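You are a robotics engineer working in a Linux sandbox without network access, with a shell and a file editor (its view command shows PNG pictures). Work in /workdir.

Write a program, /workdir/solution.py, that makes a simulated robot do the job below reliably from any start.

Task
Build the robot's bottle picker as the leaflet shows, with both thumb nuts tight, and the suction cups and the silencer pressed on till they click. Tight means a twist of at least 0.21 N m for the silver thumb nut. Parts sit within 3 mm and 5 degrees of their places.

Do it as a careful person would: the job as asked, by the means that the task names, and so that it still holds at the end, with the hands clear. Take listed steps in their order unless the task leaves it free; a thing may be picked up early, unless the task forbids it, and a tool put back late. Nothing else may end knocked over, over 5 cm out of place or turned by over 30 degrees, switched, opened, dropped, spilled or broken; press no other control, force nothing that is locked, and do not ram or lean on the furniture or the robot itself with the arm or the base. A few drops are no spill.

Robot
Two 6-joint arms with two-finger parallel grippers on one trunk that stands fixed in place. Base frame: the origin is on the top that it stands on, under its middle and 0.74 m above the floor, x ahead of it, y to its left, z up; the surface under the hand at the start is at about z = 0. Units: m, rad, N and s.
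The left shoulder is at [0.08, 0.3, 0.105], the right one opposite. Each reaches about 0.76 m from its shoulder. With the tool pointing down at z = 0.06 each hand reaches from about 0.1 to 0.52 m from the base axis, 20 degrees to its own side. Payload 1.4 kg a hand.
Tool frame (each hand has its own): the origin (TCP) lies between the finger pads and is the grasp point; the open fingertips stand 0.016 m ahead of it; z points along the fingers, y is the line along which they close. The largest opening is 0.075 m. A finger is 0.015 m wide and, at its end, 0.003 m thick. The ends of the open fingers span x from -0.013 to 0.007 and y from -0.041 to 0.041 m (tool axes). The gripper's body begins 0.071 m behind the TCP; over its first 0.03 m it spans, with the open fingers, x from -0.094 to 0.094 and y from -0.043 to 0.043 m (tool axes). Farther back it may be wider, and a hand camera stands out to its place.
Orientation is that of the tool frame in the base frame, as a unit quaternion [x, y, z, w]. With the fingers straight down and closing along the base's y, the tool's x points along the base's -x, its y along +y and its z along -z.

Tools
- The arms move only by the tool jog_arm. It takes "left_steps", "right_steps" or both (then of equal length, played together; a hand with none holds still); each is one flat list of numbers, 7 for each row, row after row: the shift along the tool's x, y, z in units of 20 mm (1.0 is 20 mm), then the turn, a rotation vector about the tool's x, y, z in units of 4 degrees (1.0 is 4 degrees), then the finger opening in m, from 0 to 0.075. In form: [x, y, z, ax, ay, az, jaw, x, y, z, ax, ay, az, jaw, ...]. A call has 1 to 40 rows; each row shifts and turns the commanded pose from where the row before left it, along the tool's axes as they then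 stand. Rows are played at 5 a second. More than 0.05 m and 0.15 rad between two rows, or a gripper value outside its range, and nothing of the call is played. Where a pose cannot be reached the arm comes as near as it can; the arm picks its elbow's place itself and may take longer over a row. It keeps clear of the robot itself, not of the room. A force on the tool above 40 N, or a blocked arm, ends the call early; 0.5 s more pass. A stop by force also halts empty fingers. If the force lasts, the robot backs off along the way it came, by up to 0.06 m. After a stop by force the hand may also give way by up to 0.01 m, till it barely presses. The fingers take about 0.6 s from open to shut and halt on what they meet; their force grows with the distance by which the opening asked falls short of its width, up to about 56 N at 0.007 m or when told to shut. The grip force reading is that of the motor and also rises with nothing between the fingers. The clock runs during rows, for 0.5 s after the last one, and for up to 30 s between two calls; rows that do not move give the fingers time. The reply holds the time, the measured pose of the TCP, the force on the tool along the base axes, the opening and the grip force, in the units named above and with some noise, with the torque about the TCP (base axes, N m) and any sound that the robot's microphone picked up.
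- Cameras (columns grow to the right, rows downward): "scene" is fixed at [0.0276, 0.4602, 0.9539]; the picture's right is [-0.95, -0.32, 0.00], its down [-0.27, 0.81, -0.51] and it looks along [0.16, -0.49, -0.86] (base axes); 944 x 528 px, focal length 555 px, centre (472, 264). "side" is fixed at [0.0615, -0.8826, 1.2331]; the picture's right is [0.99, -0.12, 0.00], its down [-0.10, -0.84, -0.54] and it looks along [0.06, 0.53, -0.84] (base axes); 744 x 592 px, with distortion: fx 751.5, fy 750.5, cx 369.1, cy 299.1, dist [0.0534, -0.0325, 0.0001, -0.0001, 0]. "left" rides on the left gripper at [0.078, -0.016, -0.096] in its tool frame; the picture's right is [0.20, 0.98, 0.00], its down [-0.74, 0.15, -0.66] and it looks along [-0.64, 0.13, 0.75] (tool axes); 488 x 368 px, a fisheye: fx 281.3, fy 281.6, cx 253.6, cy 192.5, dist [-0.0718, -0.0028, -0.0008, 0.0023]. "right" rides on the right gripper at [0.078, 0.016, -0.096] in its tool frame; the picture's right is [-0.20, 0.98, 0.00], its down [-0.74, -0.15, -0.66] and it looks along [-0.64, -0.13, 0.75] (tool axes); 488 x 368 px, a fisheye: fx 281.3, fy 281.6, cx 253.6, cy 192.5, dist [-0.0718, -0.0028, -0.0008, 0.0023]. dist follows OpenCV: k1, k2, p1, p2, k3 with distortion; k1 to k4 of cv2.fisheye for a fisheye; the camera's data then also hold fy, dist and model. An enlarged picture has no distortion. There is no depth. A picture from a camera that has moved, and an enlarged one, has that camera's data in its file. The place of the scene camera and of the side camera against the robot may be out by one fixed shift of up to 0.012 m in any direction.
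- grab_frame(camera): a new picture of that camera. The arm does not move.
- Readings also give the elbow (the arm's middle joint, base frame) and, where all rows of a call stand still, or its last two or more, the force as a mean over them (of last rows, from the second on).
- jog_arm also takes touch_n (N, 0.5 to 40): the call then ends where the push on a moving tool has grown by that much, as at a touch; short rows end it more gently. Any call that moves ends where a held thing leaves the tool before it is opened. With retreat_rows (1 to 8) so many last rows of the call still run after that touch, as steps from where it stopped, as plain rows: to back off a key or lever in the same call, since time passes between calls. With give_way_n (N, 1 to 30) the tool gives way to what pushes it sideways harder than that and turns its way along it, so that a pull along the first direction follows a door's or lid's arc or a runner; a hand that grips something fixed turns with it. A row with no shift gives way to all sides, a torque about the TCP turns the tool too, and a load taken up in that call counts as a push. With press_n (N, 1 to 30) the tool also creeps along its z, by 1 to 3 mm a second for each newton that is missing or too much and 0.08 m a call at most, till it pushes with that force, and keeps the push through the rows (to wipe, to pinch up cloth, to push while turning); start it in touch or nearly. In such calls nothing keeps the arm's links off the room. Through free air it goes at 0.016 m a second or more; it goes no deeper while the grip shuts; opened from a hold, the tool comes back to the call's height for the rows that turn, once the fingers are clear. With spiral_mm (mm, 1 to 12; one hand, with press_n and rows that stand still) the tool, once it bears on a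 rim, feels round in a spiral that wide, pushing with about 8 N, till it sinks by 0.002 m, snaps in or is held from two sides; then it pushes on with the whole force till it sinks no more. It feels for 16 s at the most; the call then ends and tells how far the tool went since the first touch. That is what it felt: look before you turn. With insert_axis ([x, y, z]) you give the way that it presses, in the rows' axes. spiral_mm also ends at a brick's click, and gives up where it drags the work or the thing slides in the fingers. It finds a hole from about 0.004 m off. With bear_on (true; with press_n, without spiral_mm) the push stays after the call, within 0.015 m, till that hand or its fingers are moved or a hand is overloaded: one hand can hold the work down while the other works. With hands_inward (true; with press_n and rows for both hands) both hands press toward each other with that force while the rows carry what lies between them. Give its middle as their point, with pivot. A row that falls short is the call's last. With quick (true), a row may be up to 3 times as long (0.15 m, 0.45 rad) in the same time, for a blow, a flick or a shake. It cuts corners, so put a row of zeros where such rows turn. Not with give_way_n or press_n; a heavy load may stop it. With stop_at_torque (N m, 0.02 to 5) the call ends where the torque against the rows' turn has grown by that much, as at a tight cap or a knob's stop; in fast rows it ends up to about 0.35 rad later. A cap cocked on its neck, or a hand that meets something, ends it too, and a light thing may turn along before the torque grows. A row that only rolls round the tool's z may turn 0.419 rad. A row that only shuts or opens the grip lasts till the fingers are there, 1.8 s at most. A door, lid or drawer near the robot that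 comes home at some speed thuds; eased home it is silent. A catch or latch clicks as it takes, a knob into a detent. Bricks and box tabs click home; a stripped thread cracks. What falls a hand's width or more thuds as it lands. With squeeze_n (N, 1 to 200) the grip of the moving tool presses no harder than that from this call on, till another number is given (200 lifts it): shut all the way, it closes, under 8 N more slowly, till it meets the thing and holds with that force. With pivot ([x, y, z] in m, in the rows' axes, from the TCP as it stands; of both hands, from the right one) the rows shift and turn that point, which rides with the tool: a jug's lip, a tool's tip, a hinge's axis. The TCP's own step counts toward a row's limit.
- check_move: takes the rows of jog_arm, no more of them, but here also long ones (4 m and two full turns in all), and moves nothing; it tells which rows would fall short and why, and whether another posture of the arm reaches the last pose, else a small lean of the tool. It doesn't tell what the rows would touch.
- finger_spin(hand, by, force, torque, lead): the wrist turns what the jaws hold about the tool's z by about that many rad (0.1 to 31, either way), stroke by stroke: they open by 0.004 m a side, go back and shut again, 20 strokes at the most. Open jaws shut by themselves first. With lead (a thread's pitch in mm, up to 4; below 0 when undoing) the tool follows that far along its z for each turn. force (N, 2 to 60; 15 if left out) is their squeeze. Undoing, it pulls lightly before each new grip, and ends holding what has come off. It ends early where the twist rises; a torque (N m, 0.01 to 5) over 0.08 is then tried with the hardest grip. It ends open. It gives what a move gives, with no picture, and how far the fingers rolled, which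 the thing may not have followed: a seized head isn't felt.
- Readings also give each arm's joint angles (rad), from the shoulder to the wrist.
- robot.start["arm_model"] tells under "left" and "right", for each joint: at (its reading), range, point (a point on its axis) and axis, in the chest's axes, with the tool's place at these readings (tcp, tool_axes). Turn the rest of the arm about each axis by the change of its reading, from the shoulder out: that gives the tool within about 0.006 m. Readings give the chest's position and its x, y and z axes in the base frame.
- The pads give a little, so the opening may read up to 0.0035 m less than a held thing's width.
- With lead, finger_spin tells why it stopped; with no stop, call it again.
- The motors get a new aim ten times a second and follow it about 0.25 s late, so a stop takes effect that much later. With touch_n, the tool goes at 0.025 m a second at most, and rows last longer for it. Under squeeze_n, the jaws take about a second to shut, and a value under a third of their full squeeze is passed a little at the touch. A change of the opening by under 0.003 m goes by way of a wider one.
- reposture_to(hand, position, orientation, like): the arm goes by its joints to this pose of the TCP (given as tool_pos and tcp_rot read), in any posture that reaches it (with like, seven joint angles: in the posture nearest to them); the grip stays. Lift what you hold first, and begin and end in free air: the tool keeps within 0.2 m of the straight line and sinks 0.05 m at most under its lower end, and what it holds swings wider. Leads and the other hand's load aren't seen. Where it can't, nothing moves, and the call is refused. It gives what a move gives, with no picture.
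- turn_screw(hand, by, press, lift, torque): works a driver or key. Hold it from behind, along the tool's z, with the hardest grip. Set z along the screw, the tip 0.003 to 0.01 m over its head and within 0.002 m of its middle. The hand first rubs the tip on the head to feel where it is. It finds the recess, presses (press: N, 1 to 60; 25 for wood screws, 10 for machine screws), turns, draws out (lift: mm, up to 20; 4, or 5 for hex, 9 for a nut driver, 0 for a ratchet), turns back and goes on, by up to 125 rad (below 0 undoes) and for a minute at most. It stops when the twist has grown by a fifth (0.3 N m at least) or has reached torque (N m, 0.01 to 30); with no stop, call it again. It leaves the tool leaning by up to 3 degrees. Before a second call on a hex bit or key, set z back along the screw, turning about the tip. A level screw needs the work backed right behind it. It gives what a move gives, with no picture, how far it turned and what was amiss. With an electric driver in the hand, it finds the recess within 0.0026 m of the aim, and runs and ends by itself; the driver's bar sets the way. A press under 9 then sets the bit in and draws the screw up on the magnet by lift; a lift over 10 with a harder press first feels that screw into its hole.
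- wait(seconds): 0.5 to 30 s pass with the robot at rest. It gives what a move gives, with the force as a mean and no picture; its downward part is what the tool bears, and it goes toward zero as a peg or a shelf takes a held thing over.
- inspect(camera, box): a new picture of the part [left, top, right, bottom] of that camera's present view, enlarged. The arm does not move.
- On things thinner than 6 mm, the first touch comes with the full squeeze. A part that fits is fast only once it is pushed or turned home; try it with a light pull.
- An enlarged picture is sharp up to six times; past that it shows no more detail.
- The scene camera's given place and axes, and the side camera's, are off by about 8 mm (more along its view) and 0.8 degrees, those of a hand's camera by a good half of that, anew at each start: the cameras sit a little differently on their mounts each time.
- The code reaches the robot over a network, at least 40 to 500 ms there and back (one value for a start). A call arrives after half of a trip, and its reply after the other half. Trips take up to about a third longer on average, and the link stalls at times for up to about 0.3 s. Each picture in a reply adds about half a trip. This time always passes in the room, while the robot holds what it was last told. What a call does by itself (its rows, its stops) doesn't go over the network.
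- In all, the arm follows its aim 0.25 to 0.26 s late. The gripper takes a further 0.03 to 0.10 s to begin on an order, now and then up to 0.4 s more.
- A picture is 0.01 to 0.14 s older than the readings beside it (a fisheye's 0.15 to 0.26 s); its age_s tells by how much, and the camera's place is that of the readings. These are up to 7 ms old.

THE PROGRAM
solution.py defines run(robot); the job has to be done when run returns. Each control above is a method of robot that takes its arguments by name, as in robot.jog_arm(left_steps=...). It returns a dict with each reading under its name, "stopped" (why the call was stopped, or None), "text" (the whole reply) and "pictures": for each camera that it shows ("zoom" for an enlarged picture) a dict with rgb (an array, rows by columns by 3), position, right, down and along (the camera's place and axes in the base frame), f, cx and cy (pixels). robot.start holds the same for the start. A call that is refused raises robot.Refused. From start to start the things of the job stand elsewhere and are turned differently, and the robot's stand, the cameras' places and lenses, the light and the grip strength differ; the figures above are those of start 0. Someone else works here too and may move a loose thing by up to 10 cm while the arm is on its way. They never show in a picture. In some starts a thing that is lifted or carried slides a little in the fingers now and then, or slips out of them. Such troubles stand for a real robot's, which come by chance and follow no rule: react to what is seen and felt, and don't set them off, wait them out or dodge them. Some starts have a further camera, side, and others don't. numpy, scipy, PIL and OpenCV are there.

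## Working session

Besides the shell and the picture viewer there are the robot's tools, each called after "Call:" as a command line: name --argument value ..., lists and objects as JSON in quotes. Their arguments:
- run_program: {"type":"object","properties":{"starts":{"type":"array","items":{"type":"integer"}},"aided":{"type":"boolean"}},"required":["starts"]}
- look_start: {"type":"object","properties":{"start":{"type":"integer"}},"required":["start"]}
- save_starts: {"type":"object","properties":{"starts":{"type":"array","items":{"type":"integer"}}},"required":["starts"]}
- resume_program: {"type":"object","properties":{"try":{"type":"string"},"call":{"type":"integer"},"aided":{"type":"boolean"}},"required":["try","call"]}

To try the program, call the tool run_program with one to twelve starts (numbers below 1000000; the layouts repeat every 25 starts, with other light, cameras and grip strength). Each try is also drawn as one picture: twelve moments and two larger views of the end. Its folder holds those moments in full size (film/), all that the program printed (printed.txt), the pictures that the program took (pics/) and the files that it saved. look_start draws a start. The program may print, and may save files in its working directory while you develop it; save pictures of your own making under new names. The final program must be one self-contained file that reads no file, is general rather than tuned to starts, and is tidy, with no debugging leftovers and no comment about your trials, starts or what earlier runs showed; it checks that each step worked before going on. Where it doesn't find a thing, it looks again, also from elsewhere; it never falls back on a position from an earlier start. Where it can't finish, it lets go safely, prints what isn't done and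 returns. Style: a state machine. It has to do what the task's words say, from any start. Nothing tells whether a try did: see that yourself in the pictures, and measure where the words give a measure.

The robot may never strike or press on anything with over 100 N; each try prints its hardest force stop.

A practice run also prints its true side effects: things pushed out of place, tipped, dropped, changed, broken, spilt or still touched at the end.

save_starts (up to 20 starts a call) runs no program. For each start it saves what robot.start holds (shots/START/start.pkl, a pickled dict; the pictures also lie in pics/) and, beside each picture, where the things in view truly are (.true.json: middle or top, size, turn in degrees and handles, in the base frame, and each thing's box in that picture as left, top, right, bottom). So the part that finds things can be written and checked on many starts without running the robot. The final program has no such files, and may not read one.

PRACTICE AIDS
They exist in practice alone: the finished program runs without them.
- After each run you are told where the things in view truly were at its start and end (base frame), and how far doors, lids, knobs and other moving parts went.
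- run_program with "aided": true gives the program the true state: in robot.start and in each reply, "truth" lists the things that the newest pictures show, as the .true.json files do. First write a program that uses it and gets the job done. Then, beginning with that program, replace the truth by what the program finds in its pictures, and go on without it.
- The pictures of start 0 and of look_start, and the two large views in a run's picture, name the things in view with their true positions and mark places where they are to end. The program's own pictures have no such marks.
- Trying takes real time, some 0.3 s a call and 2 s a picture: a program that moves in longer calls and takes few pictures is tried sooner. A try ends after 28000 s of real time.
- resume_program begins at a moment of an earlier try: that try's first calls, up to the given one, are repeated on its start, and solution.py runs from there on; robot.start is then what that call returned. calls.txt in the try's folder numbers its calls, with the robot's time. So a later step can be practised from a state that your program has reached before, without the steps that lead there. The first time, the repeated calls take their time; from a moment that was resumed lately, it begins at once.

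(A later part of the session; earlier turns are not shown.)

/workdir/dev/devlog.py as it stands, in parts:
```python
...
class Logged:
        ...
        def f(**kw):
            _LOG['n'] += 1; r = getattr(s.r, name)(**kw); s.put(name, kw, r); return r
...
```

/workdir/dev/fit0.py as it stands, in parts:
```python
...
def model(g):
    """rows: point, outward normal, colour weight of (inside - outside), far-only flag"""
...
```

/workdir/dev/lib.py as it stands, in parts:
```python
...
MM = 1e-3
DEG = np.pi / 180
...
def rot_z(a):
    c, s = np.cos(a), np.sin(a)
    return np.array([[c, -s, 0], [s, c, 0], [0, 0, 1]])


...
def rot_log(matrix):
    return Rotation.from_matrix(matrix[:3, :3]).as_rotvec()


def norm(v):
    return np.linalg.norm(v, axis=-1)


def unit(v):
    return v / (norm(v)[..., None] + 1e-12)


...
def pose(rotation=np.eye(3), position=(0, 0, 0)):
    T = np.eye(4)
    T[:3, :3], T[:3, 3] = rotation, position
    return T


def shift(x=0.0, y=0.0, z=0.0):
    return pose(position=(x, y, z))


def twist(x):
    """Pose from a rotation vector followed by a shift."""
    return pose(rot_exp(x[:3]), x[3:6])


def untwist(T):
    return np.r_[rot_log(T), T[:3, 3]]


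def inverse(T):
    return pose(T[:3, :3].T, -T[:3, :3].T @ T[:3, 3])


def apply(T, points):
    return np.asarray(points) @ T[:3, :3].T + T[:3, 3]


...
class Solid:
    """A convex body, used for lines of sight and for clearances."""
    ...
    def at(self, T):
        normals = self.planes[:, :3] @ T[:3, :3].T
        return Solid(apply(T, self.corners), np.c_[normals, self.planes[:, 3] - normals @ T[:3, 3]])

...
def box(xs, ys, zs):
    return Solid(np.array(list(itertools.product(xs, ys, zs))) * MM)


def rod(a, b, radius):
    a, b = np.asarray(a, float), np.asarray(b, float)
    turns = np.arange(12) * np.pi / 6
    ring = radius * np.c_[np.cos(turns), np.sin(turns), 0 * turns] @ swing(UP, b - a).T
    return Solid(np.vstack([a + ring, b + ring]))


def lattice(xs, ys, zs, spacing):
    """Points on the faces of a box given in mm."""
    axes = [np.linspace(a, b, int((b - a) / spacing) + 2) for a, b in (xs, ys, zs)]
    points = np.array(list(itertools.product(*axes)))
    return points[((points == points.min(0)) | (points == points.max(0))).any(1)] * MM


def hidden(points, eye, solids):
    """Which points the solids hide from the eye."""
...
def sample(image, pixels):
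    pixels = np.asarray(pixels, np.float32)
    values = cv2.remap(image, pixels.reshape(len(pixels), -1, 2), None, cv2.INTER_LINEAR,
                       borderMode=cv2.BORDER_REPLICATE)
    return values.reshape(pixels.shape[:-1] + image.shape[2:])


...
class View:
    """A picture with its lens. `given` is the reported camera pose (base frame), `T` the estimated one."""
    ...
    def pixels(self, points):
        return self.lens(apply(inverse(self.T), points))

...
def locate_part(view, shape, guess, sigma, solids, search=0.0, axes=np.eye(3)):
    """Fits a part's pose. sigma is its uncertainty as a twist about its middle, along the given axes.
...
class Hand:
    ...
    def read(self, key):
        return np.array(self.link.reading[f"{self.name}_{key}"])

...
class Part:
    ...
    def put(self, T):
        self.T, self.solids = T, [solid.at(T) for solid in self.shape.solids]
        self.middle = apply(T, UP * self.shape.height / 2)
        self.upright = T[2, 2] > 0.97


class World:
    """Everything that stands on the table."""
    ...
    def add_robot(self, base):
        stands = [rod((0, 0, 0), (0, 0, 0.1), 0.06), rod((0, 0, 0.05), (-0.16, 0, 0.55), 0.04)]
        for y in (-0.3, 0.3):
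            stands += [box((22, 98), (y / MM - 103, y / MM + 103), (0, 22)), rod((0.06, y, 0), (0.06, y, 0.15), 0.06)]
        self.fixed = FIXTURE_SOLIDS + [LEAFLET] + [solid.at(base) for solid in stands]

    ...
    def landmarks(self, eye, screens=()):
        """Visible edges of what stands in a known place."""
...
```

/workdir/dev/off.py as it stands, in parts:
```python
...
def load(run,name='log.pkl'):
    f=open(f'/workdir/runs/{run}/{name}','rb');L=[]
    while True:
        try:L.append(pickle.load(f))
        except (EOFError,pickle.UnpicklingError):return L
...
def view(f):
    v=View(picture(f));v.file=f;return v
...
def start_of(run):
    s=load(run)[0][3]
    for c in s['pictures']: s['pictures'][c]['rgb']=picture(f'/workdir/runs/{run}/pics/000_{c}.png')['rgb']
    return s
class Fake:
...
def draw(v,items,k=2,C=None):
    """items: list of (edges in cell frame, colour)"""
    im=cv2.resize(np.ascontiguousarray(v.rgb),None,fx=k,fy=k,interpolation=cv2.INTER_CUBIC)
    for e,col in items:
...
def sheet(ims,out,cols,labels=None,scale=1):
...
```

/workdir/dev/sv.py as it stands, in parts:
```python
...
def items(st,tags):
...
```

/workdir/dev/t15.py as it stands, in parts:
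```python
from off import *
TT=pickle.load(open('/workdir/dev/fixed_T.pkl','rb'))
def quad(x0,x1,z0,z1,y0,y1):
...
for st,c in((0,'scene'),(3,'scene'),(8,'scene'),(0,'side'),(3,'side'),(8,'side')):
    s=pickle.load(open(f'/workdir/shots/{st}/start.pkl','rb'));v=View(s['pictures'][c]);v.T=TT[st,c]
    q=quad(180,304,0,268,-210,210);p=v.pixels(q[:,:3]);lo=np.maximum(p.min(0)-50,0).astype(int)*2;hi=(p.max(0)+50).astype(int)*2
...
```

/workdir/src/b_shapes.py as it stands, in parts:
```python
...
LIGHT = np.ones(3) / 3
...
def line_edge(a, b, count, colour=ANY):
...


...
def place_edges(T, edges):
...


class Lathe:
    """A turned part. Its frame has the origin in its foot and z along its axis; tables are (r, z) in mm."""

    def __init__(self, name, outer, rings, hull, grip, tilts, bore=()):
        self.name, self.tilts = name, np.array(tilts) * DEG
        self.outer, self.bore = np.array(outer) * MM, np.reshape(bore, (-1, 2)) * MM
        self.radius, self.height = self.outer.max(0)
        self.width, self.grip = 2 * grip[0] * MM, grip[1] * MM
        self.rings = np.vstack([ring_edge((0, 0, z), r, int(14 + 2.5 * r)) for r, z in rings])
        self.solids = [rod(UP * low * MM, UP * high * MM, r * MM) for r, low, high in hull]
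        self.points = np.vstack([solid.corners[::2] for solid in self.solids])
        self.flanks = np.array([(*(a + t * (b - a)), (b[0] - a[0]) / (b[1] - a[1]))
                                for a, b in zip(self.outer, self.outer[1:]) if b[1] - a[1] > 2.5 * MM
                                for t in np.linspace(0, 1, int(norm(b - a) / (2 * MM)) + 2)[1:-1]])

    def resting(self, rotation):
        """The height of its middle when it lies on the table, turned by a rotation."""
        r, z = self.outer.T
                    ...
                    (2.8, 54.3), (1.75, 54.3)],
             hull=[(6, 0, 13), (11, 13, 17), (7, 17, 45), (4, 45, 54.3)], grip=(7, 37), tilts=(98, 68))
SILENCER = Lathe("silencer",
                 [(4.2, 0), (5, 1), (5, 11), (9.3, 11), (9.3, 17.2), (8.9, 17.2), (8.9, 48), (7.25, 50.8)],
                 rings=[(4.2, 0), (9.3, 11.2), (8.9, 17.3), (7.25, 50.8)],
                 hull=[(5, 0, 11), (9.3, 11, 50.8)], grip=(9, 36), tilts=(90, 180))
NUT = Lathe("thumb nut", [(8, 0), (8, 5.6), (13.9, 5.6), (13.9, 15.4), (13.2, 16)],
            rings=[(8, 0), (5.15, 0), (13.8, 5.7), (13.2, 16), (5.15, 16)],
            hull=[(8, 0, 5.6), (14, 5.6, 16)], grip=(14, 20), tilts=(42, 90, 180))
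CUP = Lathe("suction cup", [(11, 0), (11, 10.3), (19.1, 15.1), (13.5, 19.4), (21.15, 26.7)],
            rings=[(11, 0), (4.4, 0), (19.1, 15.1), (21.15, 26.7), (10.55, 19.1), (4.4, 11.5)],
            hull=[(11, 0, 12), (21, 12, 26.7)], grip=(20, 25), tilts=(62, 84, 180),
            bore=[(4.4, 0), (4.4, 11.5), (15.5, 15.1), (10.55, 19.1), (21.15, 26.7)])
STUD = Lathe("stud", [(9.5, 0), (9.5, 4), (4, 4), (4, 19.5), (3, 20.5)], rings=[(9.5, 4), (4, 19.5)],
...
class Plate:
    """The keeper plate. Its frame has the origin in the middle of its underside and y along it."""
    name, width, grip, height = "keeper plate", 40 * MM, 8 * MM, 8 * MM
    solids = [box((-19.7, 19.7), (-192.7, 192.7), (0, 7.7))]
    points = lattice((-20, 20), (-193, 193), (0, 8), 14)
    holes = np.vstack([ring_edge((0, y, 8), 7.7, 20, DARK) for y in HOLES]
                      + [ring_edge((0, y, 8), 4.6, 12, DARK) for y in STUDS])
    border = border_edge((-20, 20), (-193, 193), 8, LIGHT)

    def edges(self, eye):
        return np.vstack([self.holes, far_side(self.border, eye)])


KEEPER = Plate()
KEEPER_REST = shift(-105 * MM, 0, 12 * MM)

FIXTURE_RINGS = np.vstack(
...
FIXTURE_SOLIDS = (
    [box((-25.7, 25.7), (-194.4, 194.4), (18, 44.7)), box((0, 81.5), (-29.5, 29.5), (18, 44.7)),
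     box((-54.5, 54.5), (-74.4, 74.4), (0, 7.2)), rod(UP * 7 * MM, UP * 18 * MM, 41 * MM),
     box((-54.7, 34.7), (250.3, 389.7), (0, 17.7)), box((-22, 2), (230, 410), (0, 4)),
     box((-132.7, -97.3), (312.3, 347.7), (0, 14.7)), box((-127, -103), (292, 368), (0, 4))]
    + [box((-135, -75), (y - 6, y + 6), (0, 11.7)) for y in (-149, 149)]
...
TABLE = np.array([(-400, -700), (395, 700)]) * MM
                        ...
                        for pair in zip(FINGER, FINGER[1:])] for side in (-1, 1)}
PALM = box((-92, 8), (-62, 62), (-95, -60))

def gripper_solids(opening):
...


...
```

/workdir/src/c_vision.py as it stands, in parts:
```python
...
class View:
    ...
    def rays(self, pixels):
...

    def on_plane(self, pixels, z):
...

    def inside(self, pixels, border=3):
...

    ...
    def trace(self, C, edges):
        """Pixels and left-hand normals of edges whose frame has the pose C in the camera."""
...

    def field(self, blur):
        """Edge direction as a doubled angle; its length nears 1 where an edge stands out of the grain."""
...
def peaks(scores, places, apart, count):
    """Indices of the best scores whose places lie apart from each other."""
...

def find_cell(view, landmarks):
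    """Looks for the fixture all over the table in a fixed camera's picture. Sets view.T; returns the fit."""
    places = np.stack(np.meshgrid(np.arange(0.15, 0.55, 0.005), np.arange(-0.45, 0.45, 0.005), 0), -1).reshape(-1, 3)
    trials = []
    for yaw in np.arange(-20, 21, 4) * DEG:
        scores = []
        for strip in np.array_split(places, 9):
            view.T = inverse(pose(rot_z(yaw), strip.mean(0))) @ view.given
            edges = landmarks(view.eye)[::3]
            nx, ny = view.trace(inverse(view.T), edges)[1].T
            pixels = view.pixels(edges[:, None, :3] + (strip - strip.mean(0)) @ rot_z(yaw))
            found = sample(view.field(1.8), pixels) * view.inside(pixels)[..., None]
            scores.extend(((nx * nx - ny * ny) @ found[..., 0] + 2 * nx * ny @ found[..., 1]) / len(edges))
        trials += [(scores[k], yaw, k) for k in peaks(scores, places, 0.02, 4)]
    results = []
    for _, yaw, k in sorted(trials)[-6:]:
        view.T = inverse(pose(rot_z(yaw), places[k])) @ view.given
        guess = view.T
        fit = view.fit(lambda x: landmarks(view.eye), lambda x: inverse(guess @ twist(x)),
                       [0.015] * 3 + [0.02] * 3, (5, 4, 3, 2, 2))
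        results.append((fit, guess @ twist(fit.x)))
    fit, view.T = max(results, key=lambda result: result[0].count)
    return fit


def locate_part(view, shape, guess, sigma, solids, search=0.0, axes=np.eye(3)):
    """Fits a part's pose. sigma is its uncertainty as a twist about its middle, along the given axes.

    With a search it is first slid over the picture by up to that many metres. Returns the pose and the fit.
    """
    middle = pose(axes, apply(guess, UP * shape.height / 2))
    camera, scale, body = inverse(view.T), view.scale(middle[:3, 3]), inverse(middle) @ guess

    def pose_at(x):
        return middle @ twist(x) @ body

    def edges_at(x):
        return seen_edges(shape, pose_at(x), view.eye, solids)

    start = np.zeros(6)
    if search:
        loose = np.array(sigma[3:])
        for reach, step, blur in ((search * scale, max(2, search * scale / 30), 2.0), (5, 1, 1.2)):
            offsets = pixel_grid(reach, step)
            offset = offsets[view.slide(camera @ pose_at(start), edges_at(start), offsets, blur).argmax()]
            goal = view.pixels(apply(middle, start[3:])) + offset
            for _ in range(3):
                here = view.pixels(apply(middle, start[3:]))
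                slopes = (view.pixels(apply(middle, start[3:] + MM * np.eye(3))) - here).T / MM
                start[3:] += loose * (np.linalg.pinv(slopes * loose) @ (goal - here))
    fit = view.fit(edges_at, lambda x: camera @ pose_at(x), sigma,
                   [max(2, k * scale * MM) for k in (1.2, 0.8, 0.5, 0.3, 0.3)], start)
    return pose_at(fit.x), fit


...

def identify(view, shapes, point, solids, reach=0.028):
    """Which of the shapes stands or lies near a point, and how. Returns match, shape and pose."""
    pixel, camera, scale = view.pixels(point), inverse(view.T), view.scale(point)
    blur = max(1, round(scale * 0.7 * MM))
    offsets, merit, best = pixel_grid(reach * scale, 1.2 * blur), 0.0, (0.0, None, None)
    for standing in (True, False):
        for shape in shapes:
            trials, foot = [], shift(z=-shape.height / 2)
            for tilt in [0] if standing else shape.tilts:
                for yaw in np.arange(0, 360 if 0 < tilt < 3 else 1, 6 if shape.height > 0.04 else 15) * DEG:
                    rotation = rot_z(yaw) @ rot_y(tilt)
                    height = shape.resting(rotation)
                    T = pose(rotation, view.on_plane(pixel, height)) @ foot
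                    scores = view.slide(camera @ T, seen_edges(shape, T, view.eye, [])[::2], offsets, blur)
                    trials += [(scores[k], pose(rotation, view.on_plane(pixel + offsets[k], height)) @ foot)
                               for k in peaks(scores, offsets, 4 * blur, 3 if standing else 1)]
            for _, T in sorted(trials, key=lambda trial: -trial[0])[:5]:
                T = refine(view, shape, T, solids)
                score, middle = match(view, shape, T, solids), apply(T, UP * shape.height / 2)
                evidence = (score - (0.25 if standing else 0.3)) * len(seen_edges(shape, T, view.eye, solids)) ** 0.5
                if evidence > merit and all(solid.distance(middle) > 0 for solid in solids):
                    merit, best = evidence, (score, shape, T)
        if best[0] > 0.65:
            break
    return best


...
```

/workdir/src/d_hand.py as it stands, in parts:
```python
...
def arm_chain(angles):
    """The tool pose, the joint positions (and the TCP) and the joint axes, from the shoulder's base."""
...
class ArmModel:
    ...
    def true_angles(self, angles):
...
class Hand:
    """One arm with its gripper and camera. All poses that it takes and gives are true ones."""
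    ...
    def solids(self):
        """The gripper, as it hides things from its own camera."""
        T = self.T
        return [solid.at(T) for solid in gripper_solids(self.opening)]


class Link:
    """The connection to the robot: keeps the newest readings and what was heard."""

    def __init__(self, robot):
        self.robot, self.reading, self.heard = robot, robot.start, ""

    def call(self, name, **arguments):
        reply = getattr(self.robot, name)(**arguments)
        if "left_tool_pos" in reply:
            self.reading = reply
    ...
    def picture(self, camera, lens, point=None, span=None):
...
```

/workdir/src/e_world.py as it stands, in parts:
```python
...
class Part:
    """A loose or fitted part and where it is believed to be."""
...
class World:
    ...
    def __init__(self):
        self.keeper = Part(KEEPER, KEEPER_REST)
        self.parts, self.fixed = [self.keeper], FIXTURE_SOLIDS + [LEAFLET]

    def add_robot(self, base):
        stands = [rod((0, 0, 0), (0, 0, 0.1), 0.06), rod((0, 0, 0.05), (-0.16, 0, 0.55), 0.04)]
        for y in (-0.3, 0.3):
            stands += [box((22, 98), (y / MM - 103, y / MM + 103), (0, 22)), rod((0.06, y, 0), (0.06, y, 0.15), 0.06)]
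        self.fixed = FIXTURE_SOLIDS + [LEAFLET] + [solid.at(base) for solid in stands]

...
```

View /workdir/pics/m1.png

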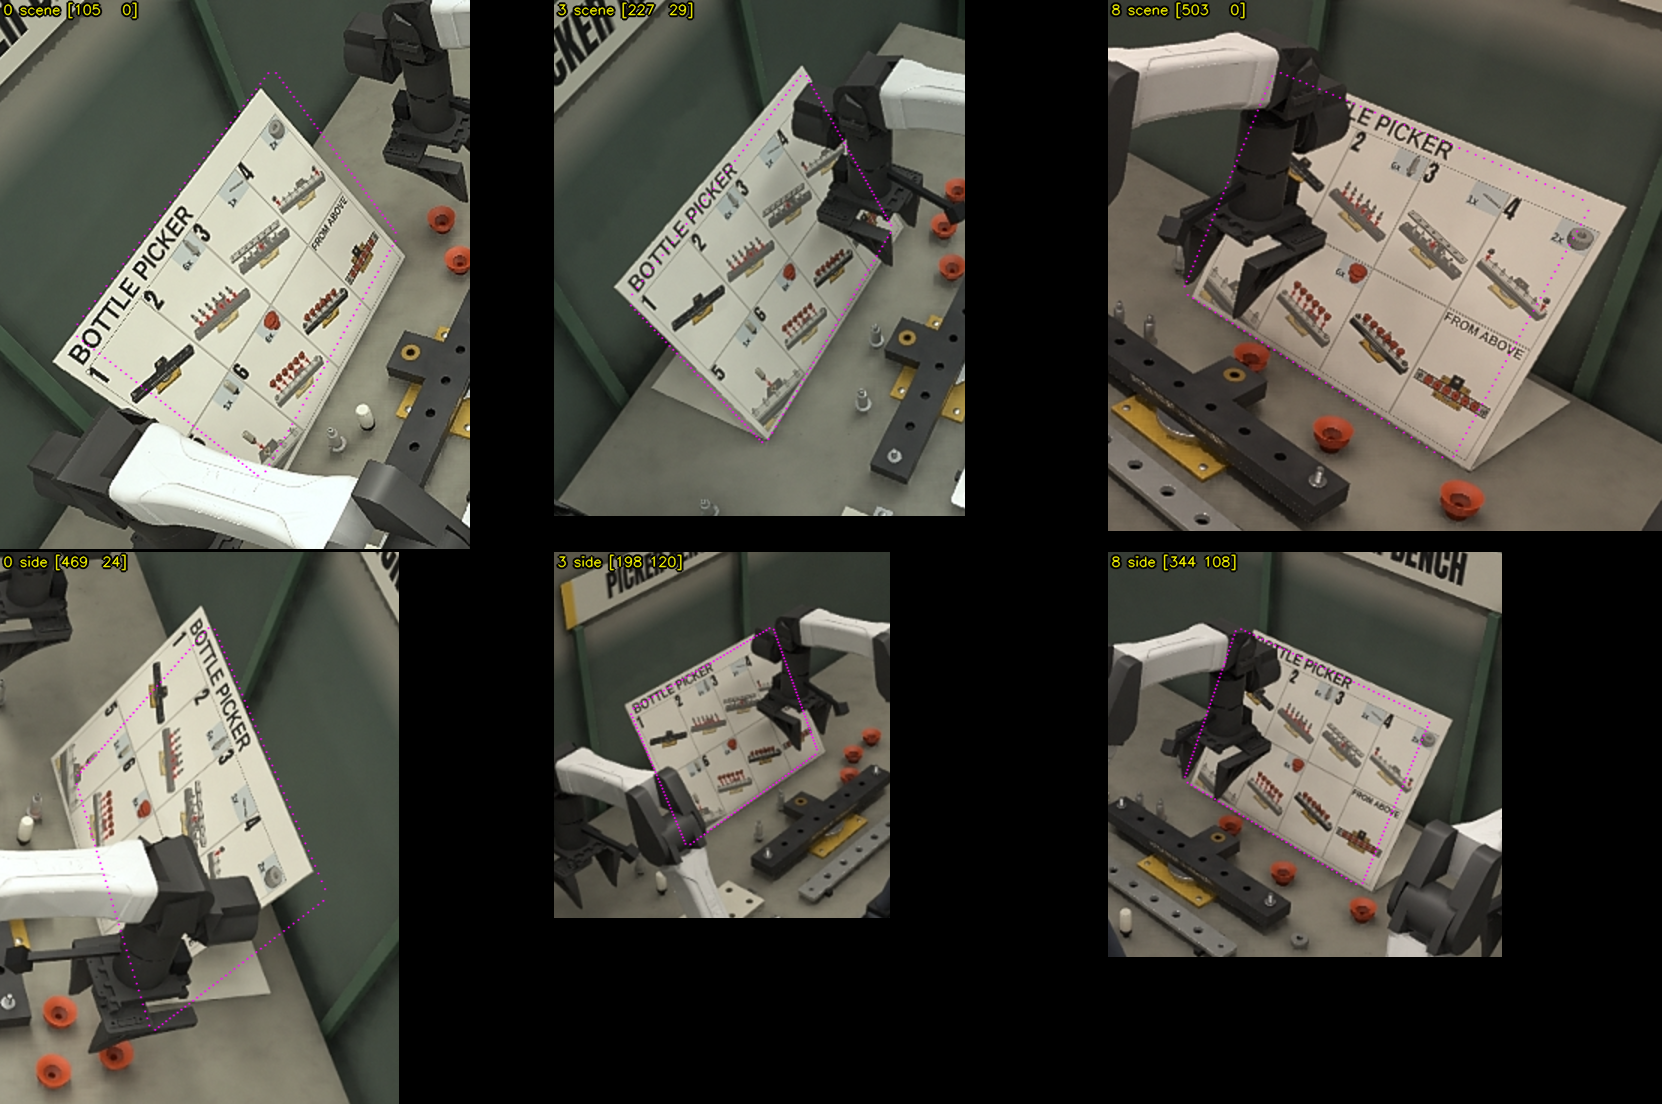

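```bash
cd /workdir && cat > dev/t16.py <<'E'
from off import *
TT=pickle.load(open('/workdir/dev/fixed_T.pkl','rb'))
def V(st,c):
    s=pickle.load(open(f'/workdir/shots/{st}/start.pkl','rb'));v=View(s['pictures'][c]);v.T=TT[st,c];return v
obs=[]
def add(st,c,tile,off,**k):
    v=V(st,c)
    for n,p in k.items(): obs.append((st,v,n,(np.array(p)-tile)/1.5+off-.5))
add(0,'scene',(0,0),(105,0),tr=(261,88),tl=(53,360),br=(405,257))
add(0,'side',(0,552),(469,24),tl=(201,606),bl=(51,758),tr=(314,872),fr=(270,993))
add(3,'scene',(554,0),(227,29),tr=(802,66),tl=(614,287),bl=(766,441),br=(903,226),fl=(651,387))
add(3,'side',(554,552),(198,120),tl=(625,705),br=(825,752))
add(8,'scene',(1108,0),(503,0),tr=(1626,205),br=(1471,470),bl=(1192,298),fr=(1569,402))
add(8,'side',(1108,552),(344,108),tr=(1452,720),br=(1374,891))
def P(x,st,n):
    i=(0,3,8).index(st);W,L,t,D,z0=x[:5];a=x[5+3*i:8+3*i]
    y=W/2*(1 if n[1]=='l' else -1)
    p={'b':(0,y,z0),'t':(L*np.cos(t),y,z0+L*np.sin(t)),'f':(D,y,0.002)}[n[0]]
    return apply(pose(rot_z(a[2]),(a[0],a[1],0)),p)
r=least_squares(lambda x:np.concatenate([v.pixels(P(x,st,n))-p for st,v,n,p in obs]+[[(x[4]-.002)*1e3]]),[.43,.3,1.1,.15,0]+[.17,0,0]*3)
print(r.x*1e3,r.fun.round(1))
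ims=[]
for st,c in((0,'scene'),(3,'scene'),(8,'scene')):
    v=V(st,c);a,b,d=P(r.x,st,'tl'),P(r.x,st,'tr'),P(r.x,st,'bl')
    u,w=np.meshgrid(np.arange(-10,445,.5)*MM,np.arange(-10,325,.5)*MM)
    ims.append(sample(v.image,v.pixels(a+u[...,None]*unit(b-a)+w[...,None]*unit(d-a))).astype(np.uint8))
sheet(ims[:2],'pics/m1.png',2)
E
python3 dev/t16.py
```

```text
[ 420.41  301.88 1057.41  189.44    2.9   152.99   35.87   -1.14  173.87   -6.42  -38.41  179.32  -22.48   17.85] [ 0.1  0.2  0.   1.6  0.  -0.1  0.5 -0.1  0.6  1.6 -0.4 -0.4  0.3  1.1 -0.1 -0.3  0.2 -0.  -0.3 -0.8 -0.2  0.7  0.5  0.6 -0.2 -0.5  0.   0.3  0.   0.3 -0.2  0.3 -0.   0.1  0.3 -0.4  0.3 -1.2 -0.5
  0.3  0.9]
```

View /workdir/pics/m1.png

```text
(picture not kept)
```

```bash
cd /workdir && python3 - <<'E'
import re
p='src/b_shapes.py';s=open(p).read()
s=s.replace('''KEEPER = Plate()
KEEPER_REST = shift(-105 * MM, 0, 12 * MM)
''','''class Card:
    """The leaflet on its stand. Its frame has the origin in the middle of its lower edge and y along it."""
    name, height = "leaflet", 0.0
    corners = np.array([(0, -210, 3), (149, -210, 265), (149, 210, 265), (0, 210, 3)])
    solids = [Solid(np.array([(x, y, z) for x, z in ((-3, 0), (149, 268), (192, 0)) for y in (-212, 212)]) * MM)]
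    border = np.vstack([line_edge(a, b, 40, LIGHT) for a, b in zip(corners, np.roll(corners, -1, 0))])

    def edges(self, eye):
        return self.border


KEEPER, LEAFLET = Plate(), Card()
KEEPER_REST = shift(-105 * MM, 0, 12 * MM)
LEAFLET_REST = shift(165 * MM, 0, 0)
''')
s=re.sub(r'LEAFLET = Solid\(.*\n','',s)
open(p,'w').write(s)
p='src/e_world.py';s=open(p).read()
s=s.replace('''        self.keeper = Part(KEEPER, KEEPER_REST)
        self.parts, self.fixed = [self.keeper], FIXTURE_SOLIDS + [LEAFLET]''','''        self.keeper, self.leaflet = Part(KEEPER, KEEPER_REST), Part(LEAFLET, LEAFLET_REST)
        self.parts, self.fixed = [self.keeper, self.leaflet], FIXTURE_SOLIDS''').replace("FIXTURE_SOLIDS + [LEAFLET] + [solid","FIXTURE_SOLIDS + [solid")
open(p,'w').write(s)
E
python3 dev/build.py lib; cat > dev/t15.py <<'E'
from off import *
TT=pickle.load(open('/workdir/dev/fixed_T.pkl','rb'))
ims=[];lab=[]
for st in range(12):
  s=pickle.load(open(f'/workdir/shots/{st}/start.pkl','rb'))
  for c in('scene','side'):
    v=View(s['pictures'][c]);v.T=TT[st,c]
    res=[]
    for yaw in np.arange(-6,7,2)*DEG:
        res.append(locate_part(v,LEAFLET,LEAFLET_REST@pose(rot_z(yaw)),(.003,.01,.03,.04,.04,.002),[],.07))
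    T,fit=max(res,key=lambda r:r[1].count)
    print(st,c,fit.count,untwist(T)*1e3)
    q=place_edges(T,LEAFLET.border);p=v.pixels(q[:,:3]);lo=np.maximum(p.min(0)-20,0).astype(int);hi=(p.max(0)+20).astype(int)
    if c=='scene':ims.append(draw(v,[(q,(255,0,255))],1)[lo[1]:hi[1],lo[0]:hi[0]]);lab.append(f'{st} {c}')
sheet(ims,'pics/m1.png',4,lab)
E
python3 dev/t15.py
```

```text
0 scene 132 [ -0.68   3.01  -2.06 152.41  35.39   1.28]
0 side 120 [  3.75   2.63   0.76 151.85  37.84   0.48]
1 scene 121 [ -2.04   4.14 -35.09 172.52   9.63   0.98]
1 side 133 [ -1.46  10.46 -32.12 170.99  10.6    2.7 ]
2 scene 125 [ 10.02  20.94  90.07 160.12 -44.75  -0.78]
2 side 131 [  4.63   3.21  77.61 160.77 -40.28  -1.7 ]
3 scene 125 [  0.12   7.5  -36.8  171.37  -6.66   1.92]
3 side 111 [ -3.37   3.73 -39.51 173.19  -7.79   0.35]
4 scene 120 [  2.69   5.19 -32.98 163.3  -30.01  -1.85]
4 side 133 [  2.27   1.91 -34.22 162.51 -31.89  -2.07]
5 scene 59 [ -3.7   12.39 -24.58 150.33 -87.46   0.65]
5 side 113 [  4.33  -0.28   3.82 105.87 -57.06  -1.01]
6 scene 130 [  3.73   3.59   9.03 178.33  -3.42   2.85]
6 side 115 [ -0.68   2.65   0.55 178.37  -3.63   1.67]
7 scene 141 [  3.69   2.35  30.12 171.08 -58.54   1.94]
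7 side 135 [ -2.56   9.38  23.26 171.42 -60.16   1.83]
8 scene 133 [  1.88  12.52  13.87 178.   -22.12   0.77]
8 side 135 [  5.06   8.96  18.96 178.93 -20.53  -0.96]
9 scene 124 [  5.15   6.98  19.6  155.9  -38.93  -0.25]
9 side 124 [ -1.35   5.89  10.36 155.5  -42.68   0.55]
10 scene 126 [  3.15   1.46 -25.48 163.97  22.07   3.4 ]
10 side 153 [ -1.63   7.42 -31.48 164.34  20.77   0.37]
11 scene 121 [  6.95   8.61 117.42 153.22  23.98  -0.59]
11 side 123 [  2.78   7.15 111.71 152.3   31.94   0.07]
```

View /workdir/pics/m1.png

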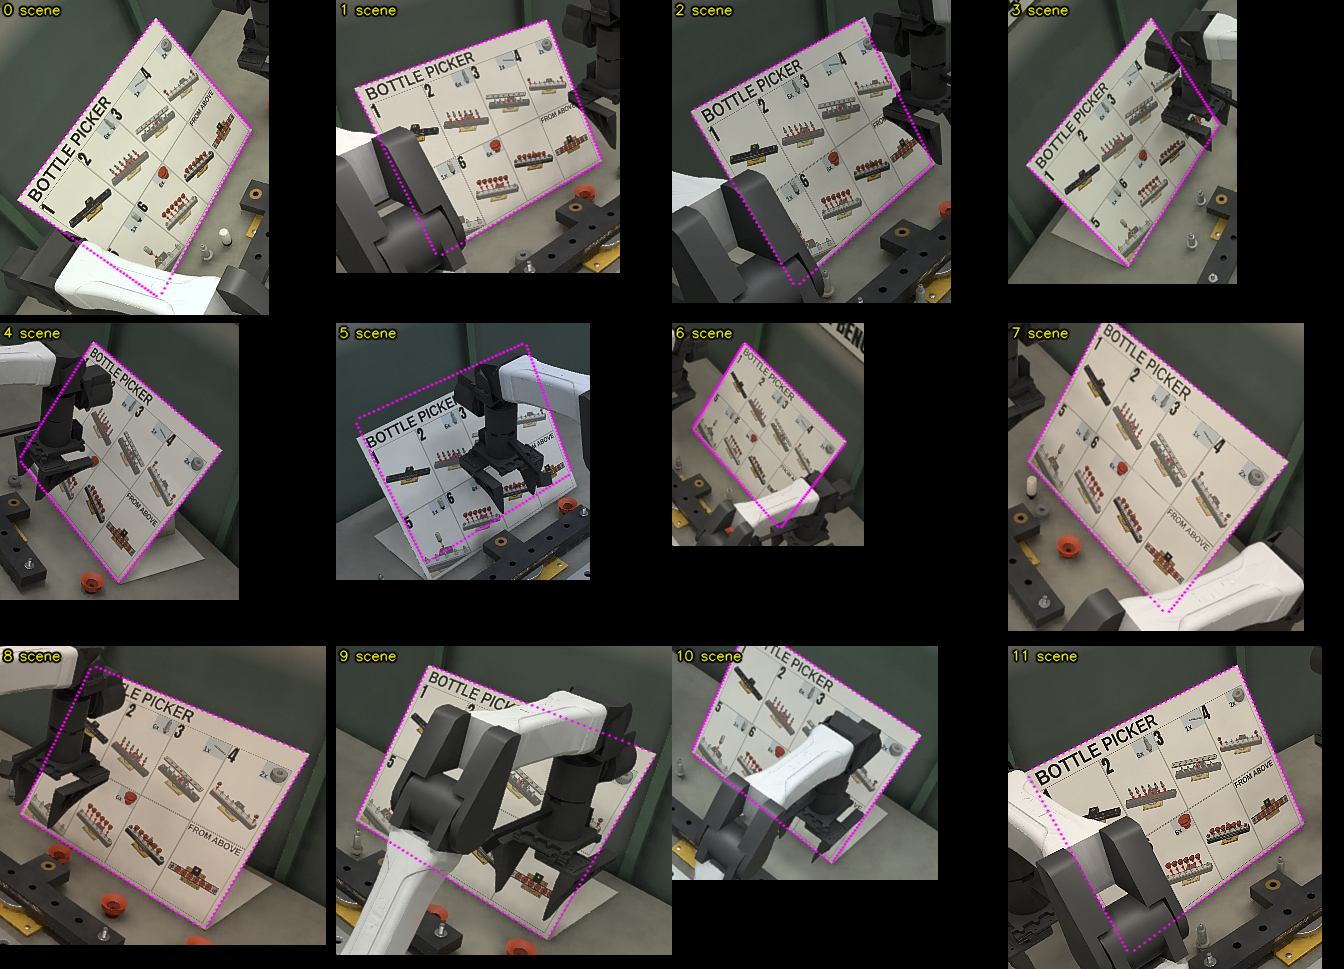

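```bash
cd /workdir
python3 - <<'E'
import re
p='src/b_shapes.py';s=open(p).read()
s=s.replace('''    """A turned part. Its frame has the origin in its foot and z along its axis; tables are (r, z) in mm."""

    def __init__(self, name, outer, rings, hull, grip, tilts, bore=()):
        self.name, self.tilts = name, np.array(tilts) * DEG
''','''    """A turned part. Its frame has the origin in its foot and z along its axis; tables are (r, z) in mm.

    It is taken by `grip` when it stands and by `low_grip` when it lies at one of its `tilts`.
    A picture has to match its edges by `least_match` to show it.
    """

    def __init__(self, name, outer, rings, hull, grip, low_grip, tilts, least_match, bore=()):
        self.name, self.tilts, self.least_match = name, np.array(tilts) * DEG, least_match
''').replace('''        self.width, self.grip = 2 * grip[0] * MM, grip[1] * MM
''','''        self.grip, self.low_grip = Grip(*np.array(grip) * MM), Grip(*np.array(low_grip) * MM)
''')
s=s.replace('''class Lathe:''','''# Where the pads meet a part: its width and height there, and how far that lies ahead of the TCP.
Grip = namedtuple("Grip", "width z ahead")


class Lathe:''')
s=s.replace("(4, 45, 54.3)], grip=(7, 37), tilts=(98, 68))","(4, 45, 54.3)],\n             grip=(14, 31, 6), low_grip=(22, 15, 7), tilts=(98, 68), least_match=0.48)")
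s=s.replace("(9.3, 11, 50.8)], grip=(9, 36), tilts=(90, 180))","(9.3, 11, 50.8)],\n                 grip=(18, 30, 6), low_grip=(18, 19, 8), tilts=(90, 180), least_match=0.62)")
s=s.replace("(14, 5.6, 16)], grip=(14, 20), tilts=(42, 90, 180))","(14, 5.6, 16)],\n            grip=(28, 11, 8), low_grip=(28, 9, 10), tilts=(42, 90, 180), least_match=0.6)")
s=s.replace("(21, 12, 26.7)], grip=(20, 25), tilts=(62, 84, 180),","(21, 12, 26.7)],\n            grip=(40, 19, 5), low_grip=(40, 17, 8), tilts=(62, 84, 180), least_match=0.6,")
s=re.sub(r'STUD = Lathe.*\n.*\n','',s)
s=s.replace('''name, width, grip, height = "keeper plate", 40 * MM, 8 * MM, 8 * MM''','''name, grip, height, least_match = "keeper plate", Grip(40 * MM, 4 * MM, 4 * MM), 8 * MM, 0.5''')
s=s.replace("PALM = box((-92, 8), (-62, 62), (-95, -60))",'''PALM = box((-92, 8), (-50, 50), (-95, -62))
BODY = [((-97, 10), (-48, 48), (-104, -69)), ((20, 100), (-36, 36), (-125, -76)), ((-85, 0), (-40, 40), (-200, -104))]
BODY_SOLIDS = [box(*spans) for spans in BODY]
BODY_POINTS = np.vstack([lattice(*spans, 20) for spans in BODY])''')
s=re.sub(r'BODY_POINTS = np.vstack\(\[lattice\(\(-97.*\n.*\n','',s)
open(p,'w').write(s)

p='src/c_vision.py';s=open(p).read()
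a=s.index('def find_cell');b=s.index('def locate_part')
s=s[:a]+'''def table_grid(xs, ys, spacing, z=0.0):
    return np.stack(np.meshgrid(np.arange(*xs, spacing), np.arange(*ys, spacing), z), -1).reshape(-1, 3)


def scan(view, edges_from, places, yaws):
    """The likeliest poses, among level ones, of a large thing that shows edges_from(eye)."""
    trials = []
    for yaw in yaws:
        scores = []
        for strip in np.array_split(places, 9):
            T = pose(rot_z(yaw), strip.mean(0))
            edges = edges_from(apply(inverse(T), view.eye))
            edges = place_edges(T, edges[::1 + len(edges) // 200])
            nx, ny = view.trace(inverse(view.T), edges)[1].T
            pixels = view.pixels(edges[:, None, :3] + strip - T[:3, 3])
            found = sample(view.field(1.8), pixels) * view.inside(pixels)[..., None]
            scores.extend(((nx * nx - ny * ny) @ found[..., 0] + 2 * nx * ny @ found[..., 1]) / len(edges))
        trials += [(scores[k], yaw, k) for k in peaks(scores, places, 0.02, 4)]
    return [pose(rot_z(yaw), places[k]) for _, yaw, k in sorted(trials)[-6:]]


def find_cell(view, landmarks):
    """Looks for the fixture all over the table in a fixed camera's picture. Sets view.T; returns the fit."""
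    view.T, results = view.given, []
    for cell in scan(view, landmarks, table_grid((0.15, 0.55), (-0.45, 0.45), 0.005), np.arange(-20, 21, 4) * DEG):
        guess = inverse(cell) @ view.given
        fit = view.fit(lambda x: landmarks(guess[:3, 3]), lambda x: inverse(guess @ twist(x)),
                       [0.015] * 3 + [0.02] * 3, (5, 4, 3, 2, 2))
        results.append((fit, guess @ twist(fit.x)))
    fit, view.T = max(results, key=lambda result: result[0].count)
    return fit


def find_large(view, shape, near, reach):
    """Looks for the leaflet or the keeper plate round a pose. Returns its pose and the fit."""
    x, y, z = near[:3, 3]
    places = table_grid((x - reach, x + reach), (y - reach, y + reach), 0.005, z)
    return max((locate_part(view, shape, T, (0.003, 0.01, 0.03, 0.02, 0.02, 0.002), [], 0.01)
                for T in scan(view, shape.edges, places, rot_log(near)[2] + np.arange(-24, 25, 3) * DEG)),
               key=lambda result: result[1].count)


'''+s[b:]
s=s.replace('''def identify(''','''def spot(view, places, solids):
    """Which places on the table a view shows, and how much stands out there that is none of the solids."""
    columns, rows = (np.arange(1.5, size, 4) for size in view.size)
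    pixels = np.stack(np.meshgrid(columns, rows), -1).reshape(-1, 2)
    ground = view.on_plane(pixels, MM)
    bare = view.inside(pixels) & ((ground[:, :2] > TABLE[0]) & (ground[:, :2] < TABLE[1])).all(1)
    bare[bare] = ~hidden(ground[bare], view.eye, solids)
    bare = cv2.resize(bare.reshape(len(rows), -1).astype(np.uint8), view.rgb.shape[1::-1])
    bare = cv2.erode(bare, np.ones((11, 11), np.uint8))
    sums = cv2.integral(np.dstack([bare, bare & (norm(view.field(1.0)) > EDGE)])).astype(np.float32)
    distances, centres = norm(places - view.eye), view.pixels(places)
    half = (0.016 * view.focal[0] / distances)[:, None]
    area, outline = sum(a * b * sample(sums, centres + 0.5 + half * (a, b)) for a in (-1, 1) for b in (-1, 1)).T
    near = view.inside(centres, 8) & (distances < 0.45)
    return near & (area > 3 * half[:, 0] ** 2), near * outline / (2 * half[:, 0]) ** 1.5


EDGE = 0.6


def identify(''')
open(p,'w').write(s)

p='src/d_hand.py';s=open(p).read()
s=s.replace('''        return [solid.at(T) for solid in gripper_solids(self.opening)]
''','''        return [solid.at(T) for solid in gripper_solids(self.opening)]

    def body(self):
        """The whole arm, as it stands in the way of the other one and of other cameras."""
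        _, points, axes = arm_chain(self.model.true_angles(self.angles))
        T, base = self.T, self.model.base
        shoulder, elbow, wrist, knuckle = apply(base, points[1:5])
        across = base[:3, :3] @ axes[4]
        return (self.solids() + [solid.at(T) for solid in BODY_SOLIDS]
                + [rod(shoulder, elbow, 0.05), rod(elbow, wrist, 0.05), rod(wrist, knuckle, 0.05),
                   rod(knuckle - 0.04 * across, knuckle + 0.09 * across, 0.04)])
''')
open(p,'w').write(s)
E
python3 dev/build.py lib; cat > dev/t15.py <<'E'
from off import *
ims=[];lab=[]
for st in (5,0,9,6):
  s=pickle.load(open(f'/workdir/shots/{st}/start.pkl','rb'))
  for c in('scene',):
    v=View(s['pictures'][c]);w=World();t=time.time();f=find_cell(v,w.landmarks);t1=time.time()
    T,fit=find_large(v,LEAFLET,LEAFLET_REST,.25);w.leaflet.put(T);t2=time.time()
    K,kf=find_large(v,KEEPER,KEEPER_REST,.12)
    print(st,c,f.count,fit.count,untwist(T)*1e3,kf.count,kf.support,untwist(K)*1e3,t1-t,t2-t1)
    base=v.T@inverse(v.given);base=pose(rot_z(rot_log(base)[2]),base[:3,3]*(1,1,0));w.add_robot(base);link=Link(Fake(s))
    so=w.solids()+Hand(link,'left',base).body()+Hand(link,'right',base).body()
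    W,H=v.size;g=np.stack(np.meshgrid(np.arange(0,W,2),np.arange(0,H,2)),-1).reshape(-1,2)
    m=hidden(v.eye+3*v.rays(g),v.eye,so).reshape(H//2,-1).astype(np.uint8);m=cv2.resize(m,(int(W),int(H)),interpolation=0)
    im=v.rgb.copy();im[cv2.dilate(m,None)>m]=(0,255,255);ims.append(im)
sheet(ims,'pics/m1.png',2,None,.8)
E
python3 dev/t15.py
```

```text
5 scene 485 124 [ -3.86   6.5   -0.77 104.97 -60.73   0.32] 174 0.9157894736842105 [  -0.75    6.07   -1.12 -104.89   -0.13   11.85] 2.210693597793579 2.3766815662384033
0 scene 452 132 [ -0.59   2.91  -1.94 152.38  35.42   1.33] 190 1.0 [   0.03    2.63    0.72 -105.      0.06   11.98] 2.280879497528076 2.1657626628875732
9 scene 376 124 [  4.95   6.96  19.36 155.76 -39.02  -0.17] 134 0.7052631578947368 [  -0.19    3.96    0.64 -104.97    0.     11.93] 2.3688254356384277 2.2178070545196533
6 scene 441 130 [  3.82   3.77   9.27 178.42  -3.33   2.71] 160 0.8421052631578947 [   0.08    3.36    0.76 -104.97   -0.09   11.77] 2.413104295730591 2.2633509635925293
```

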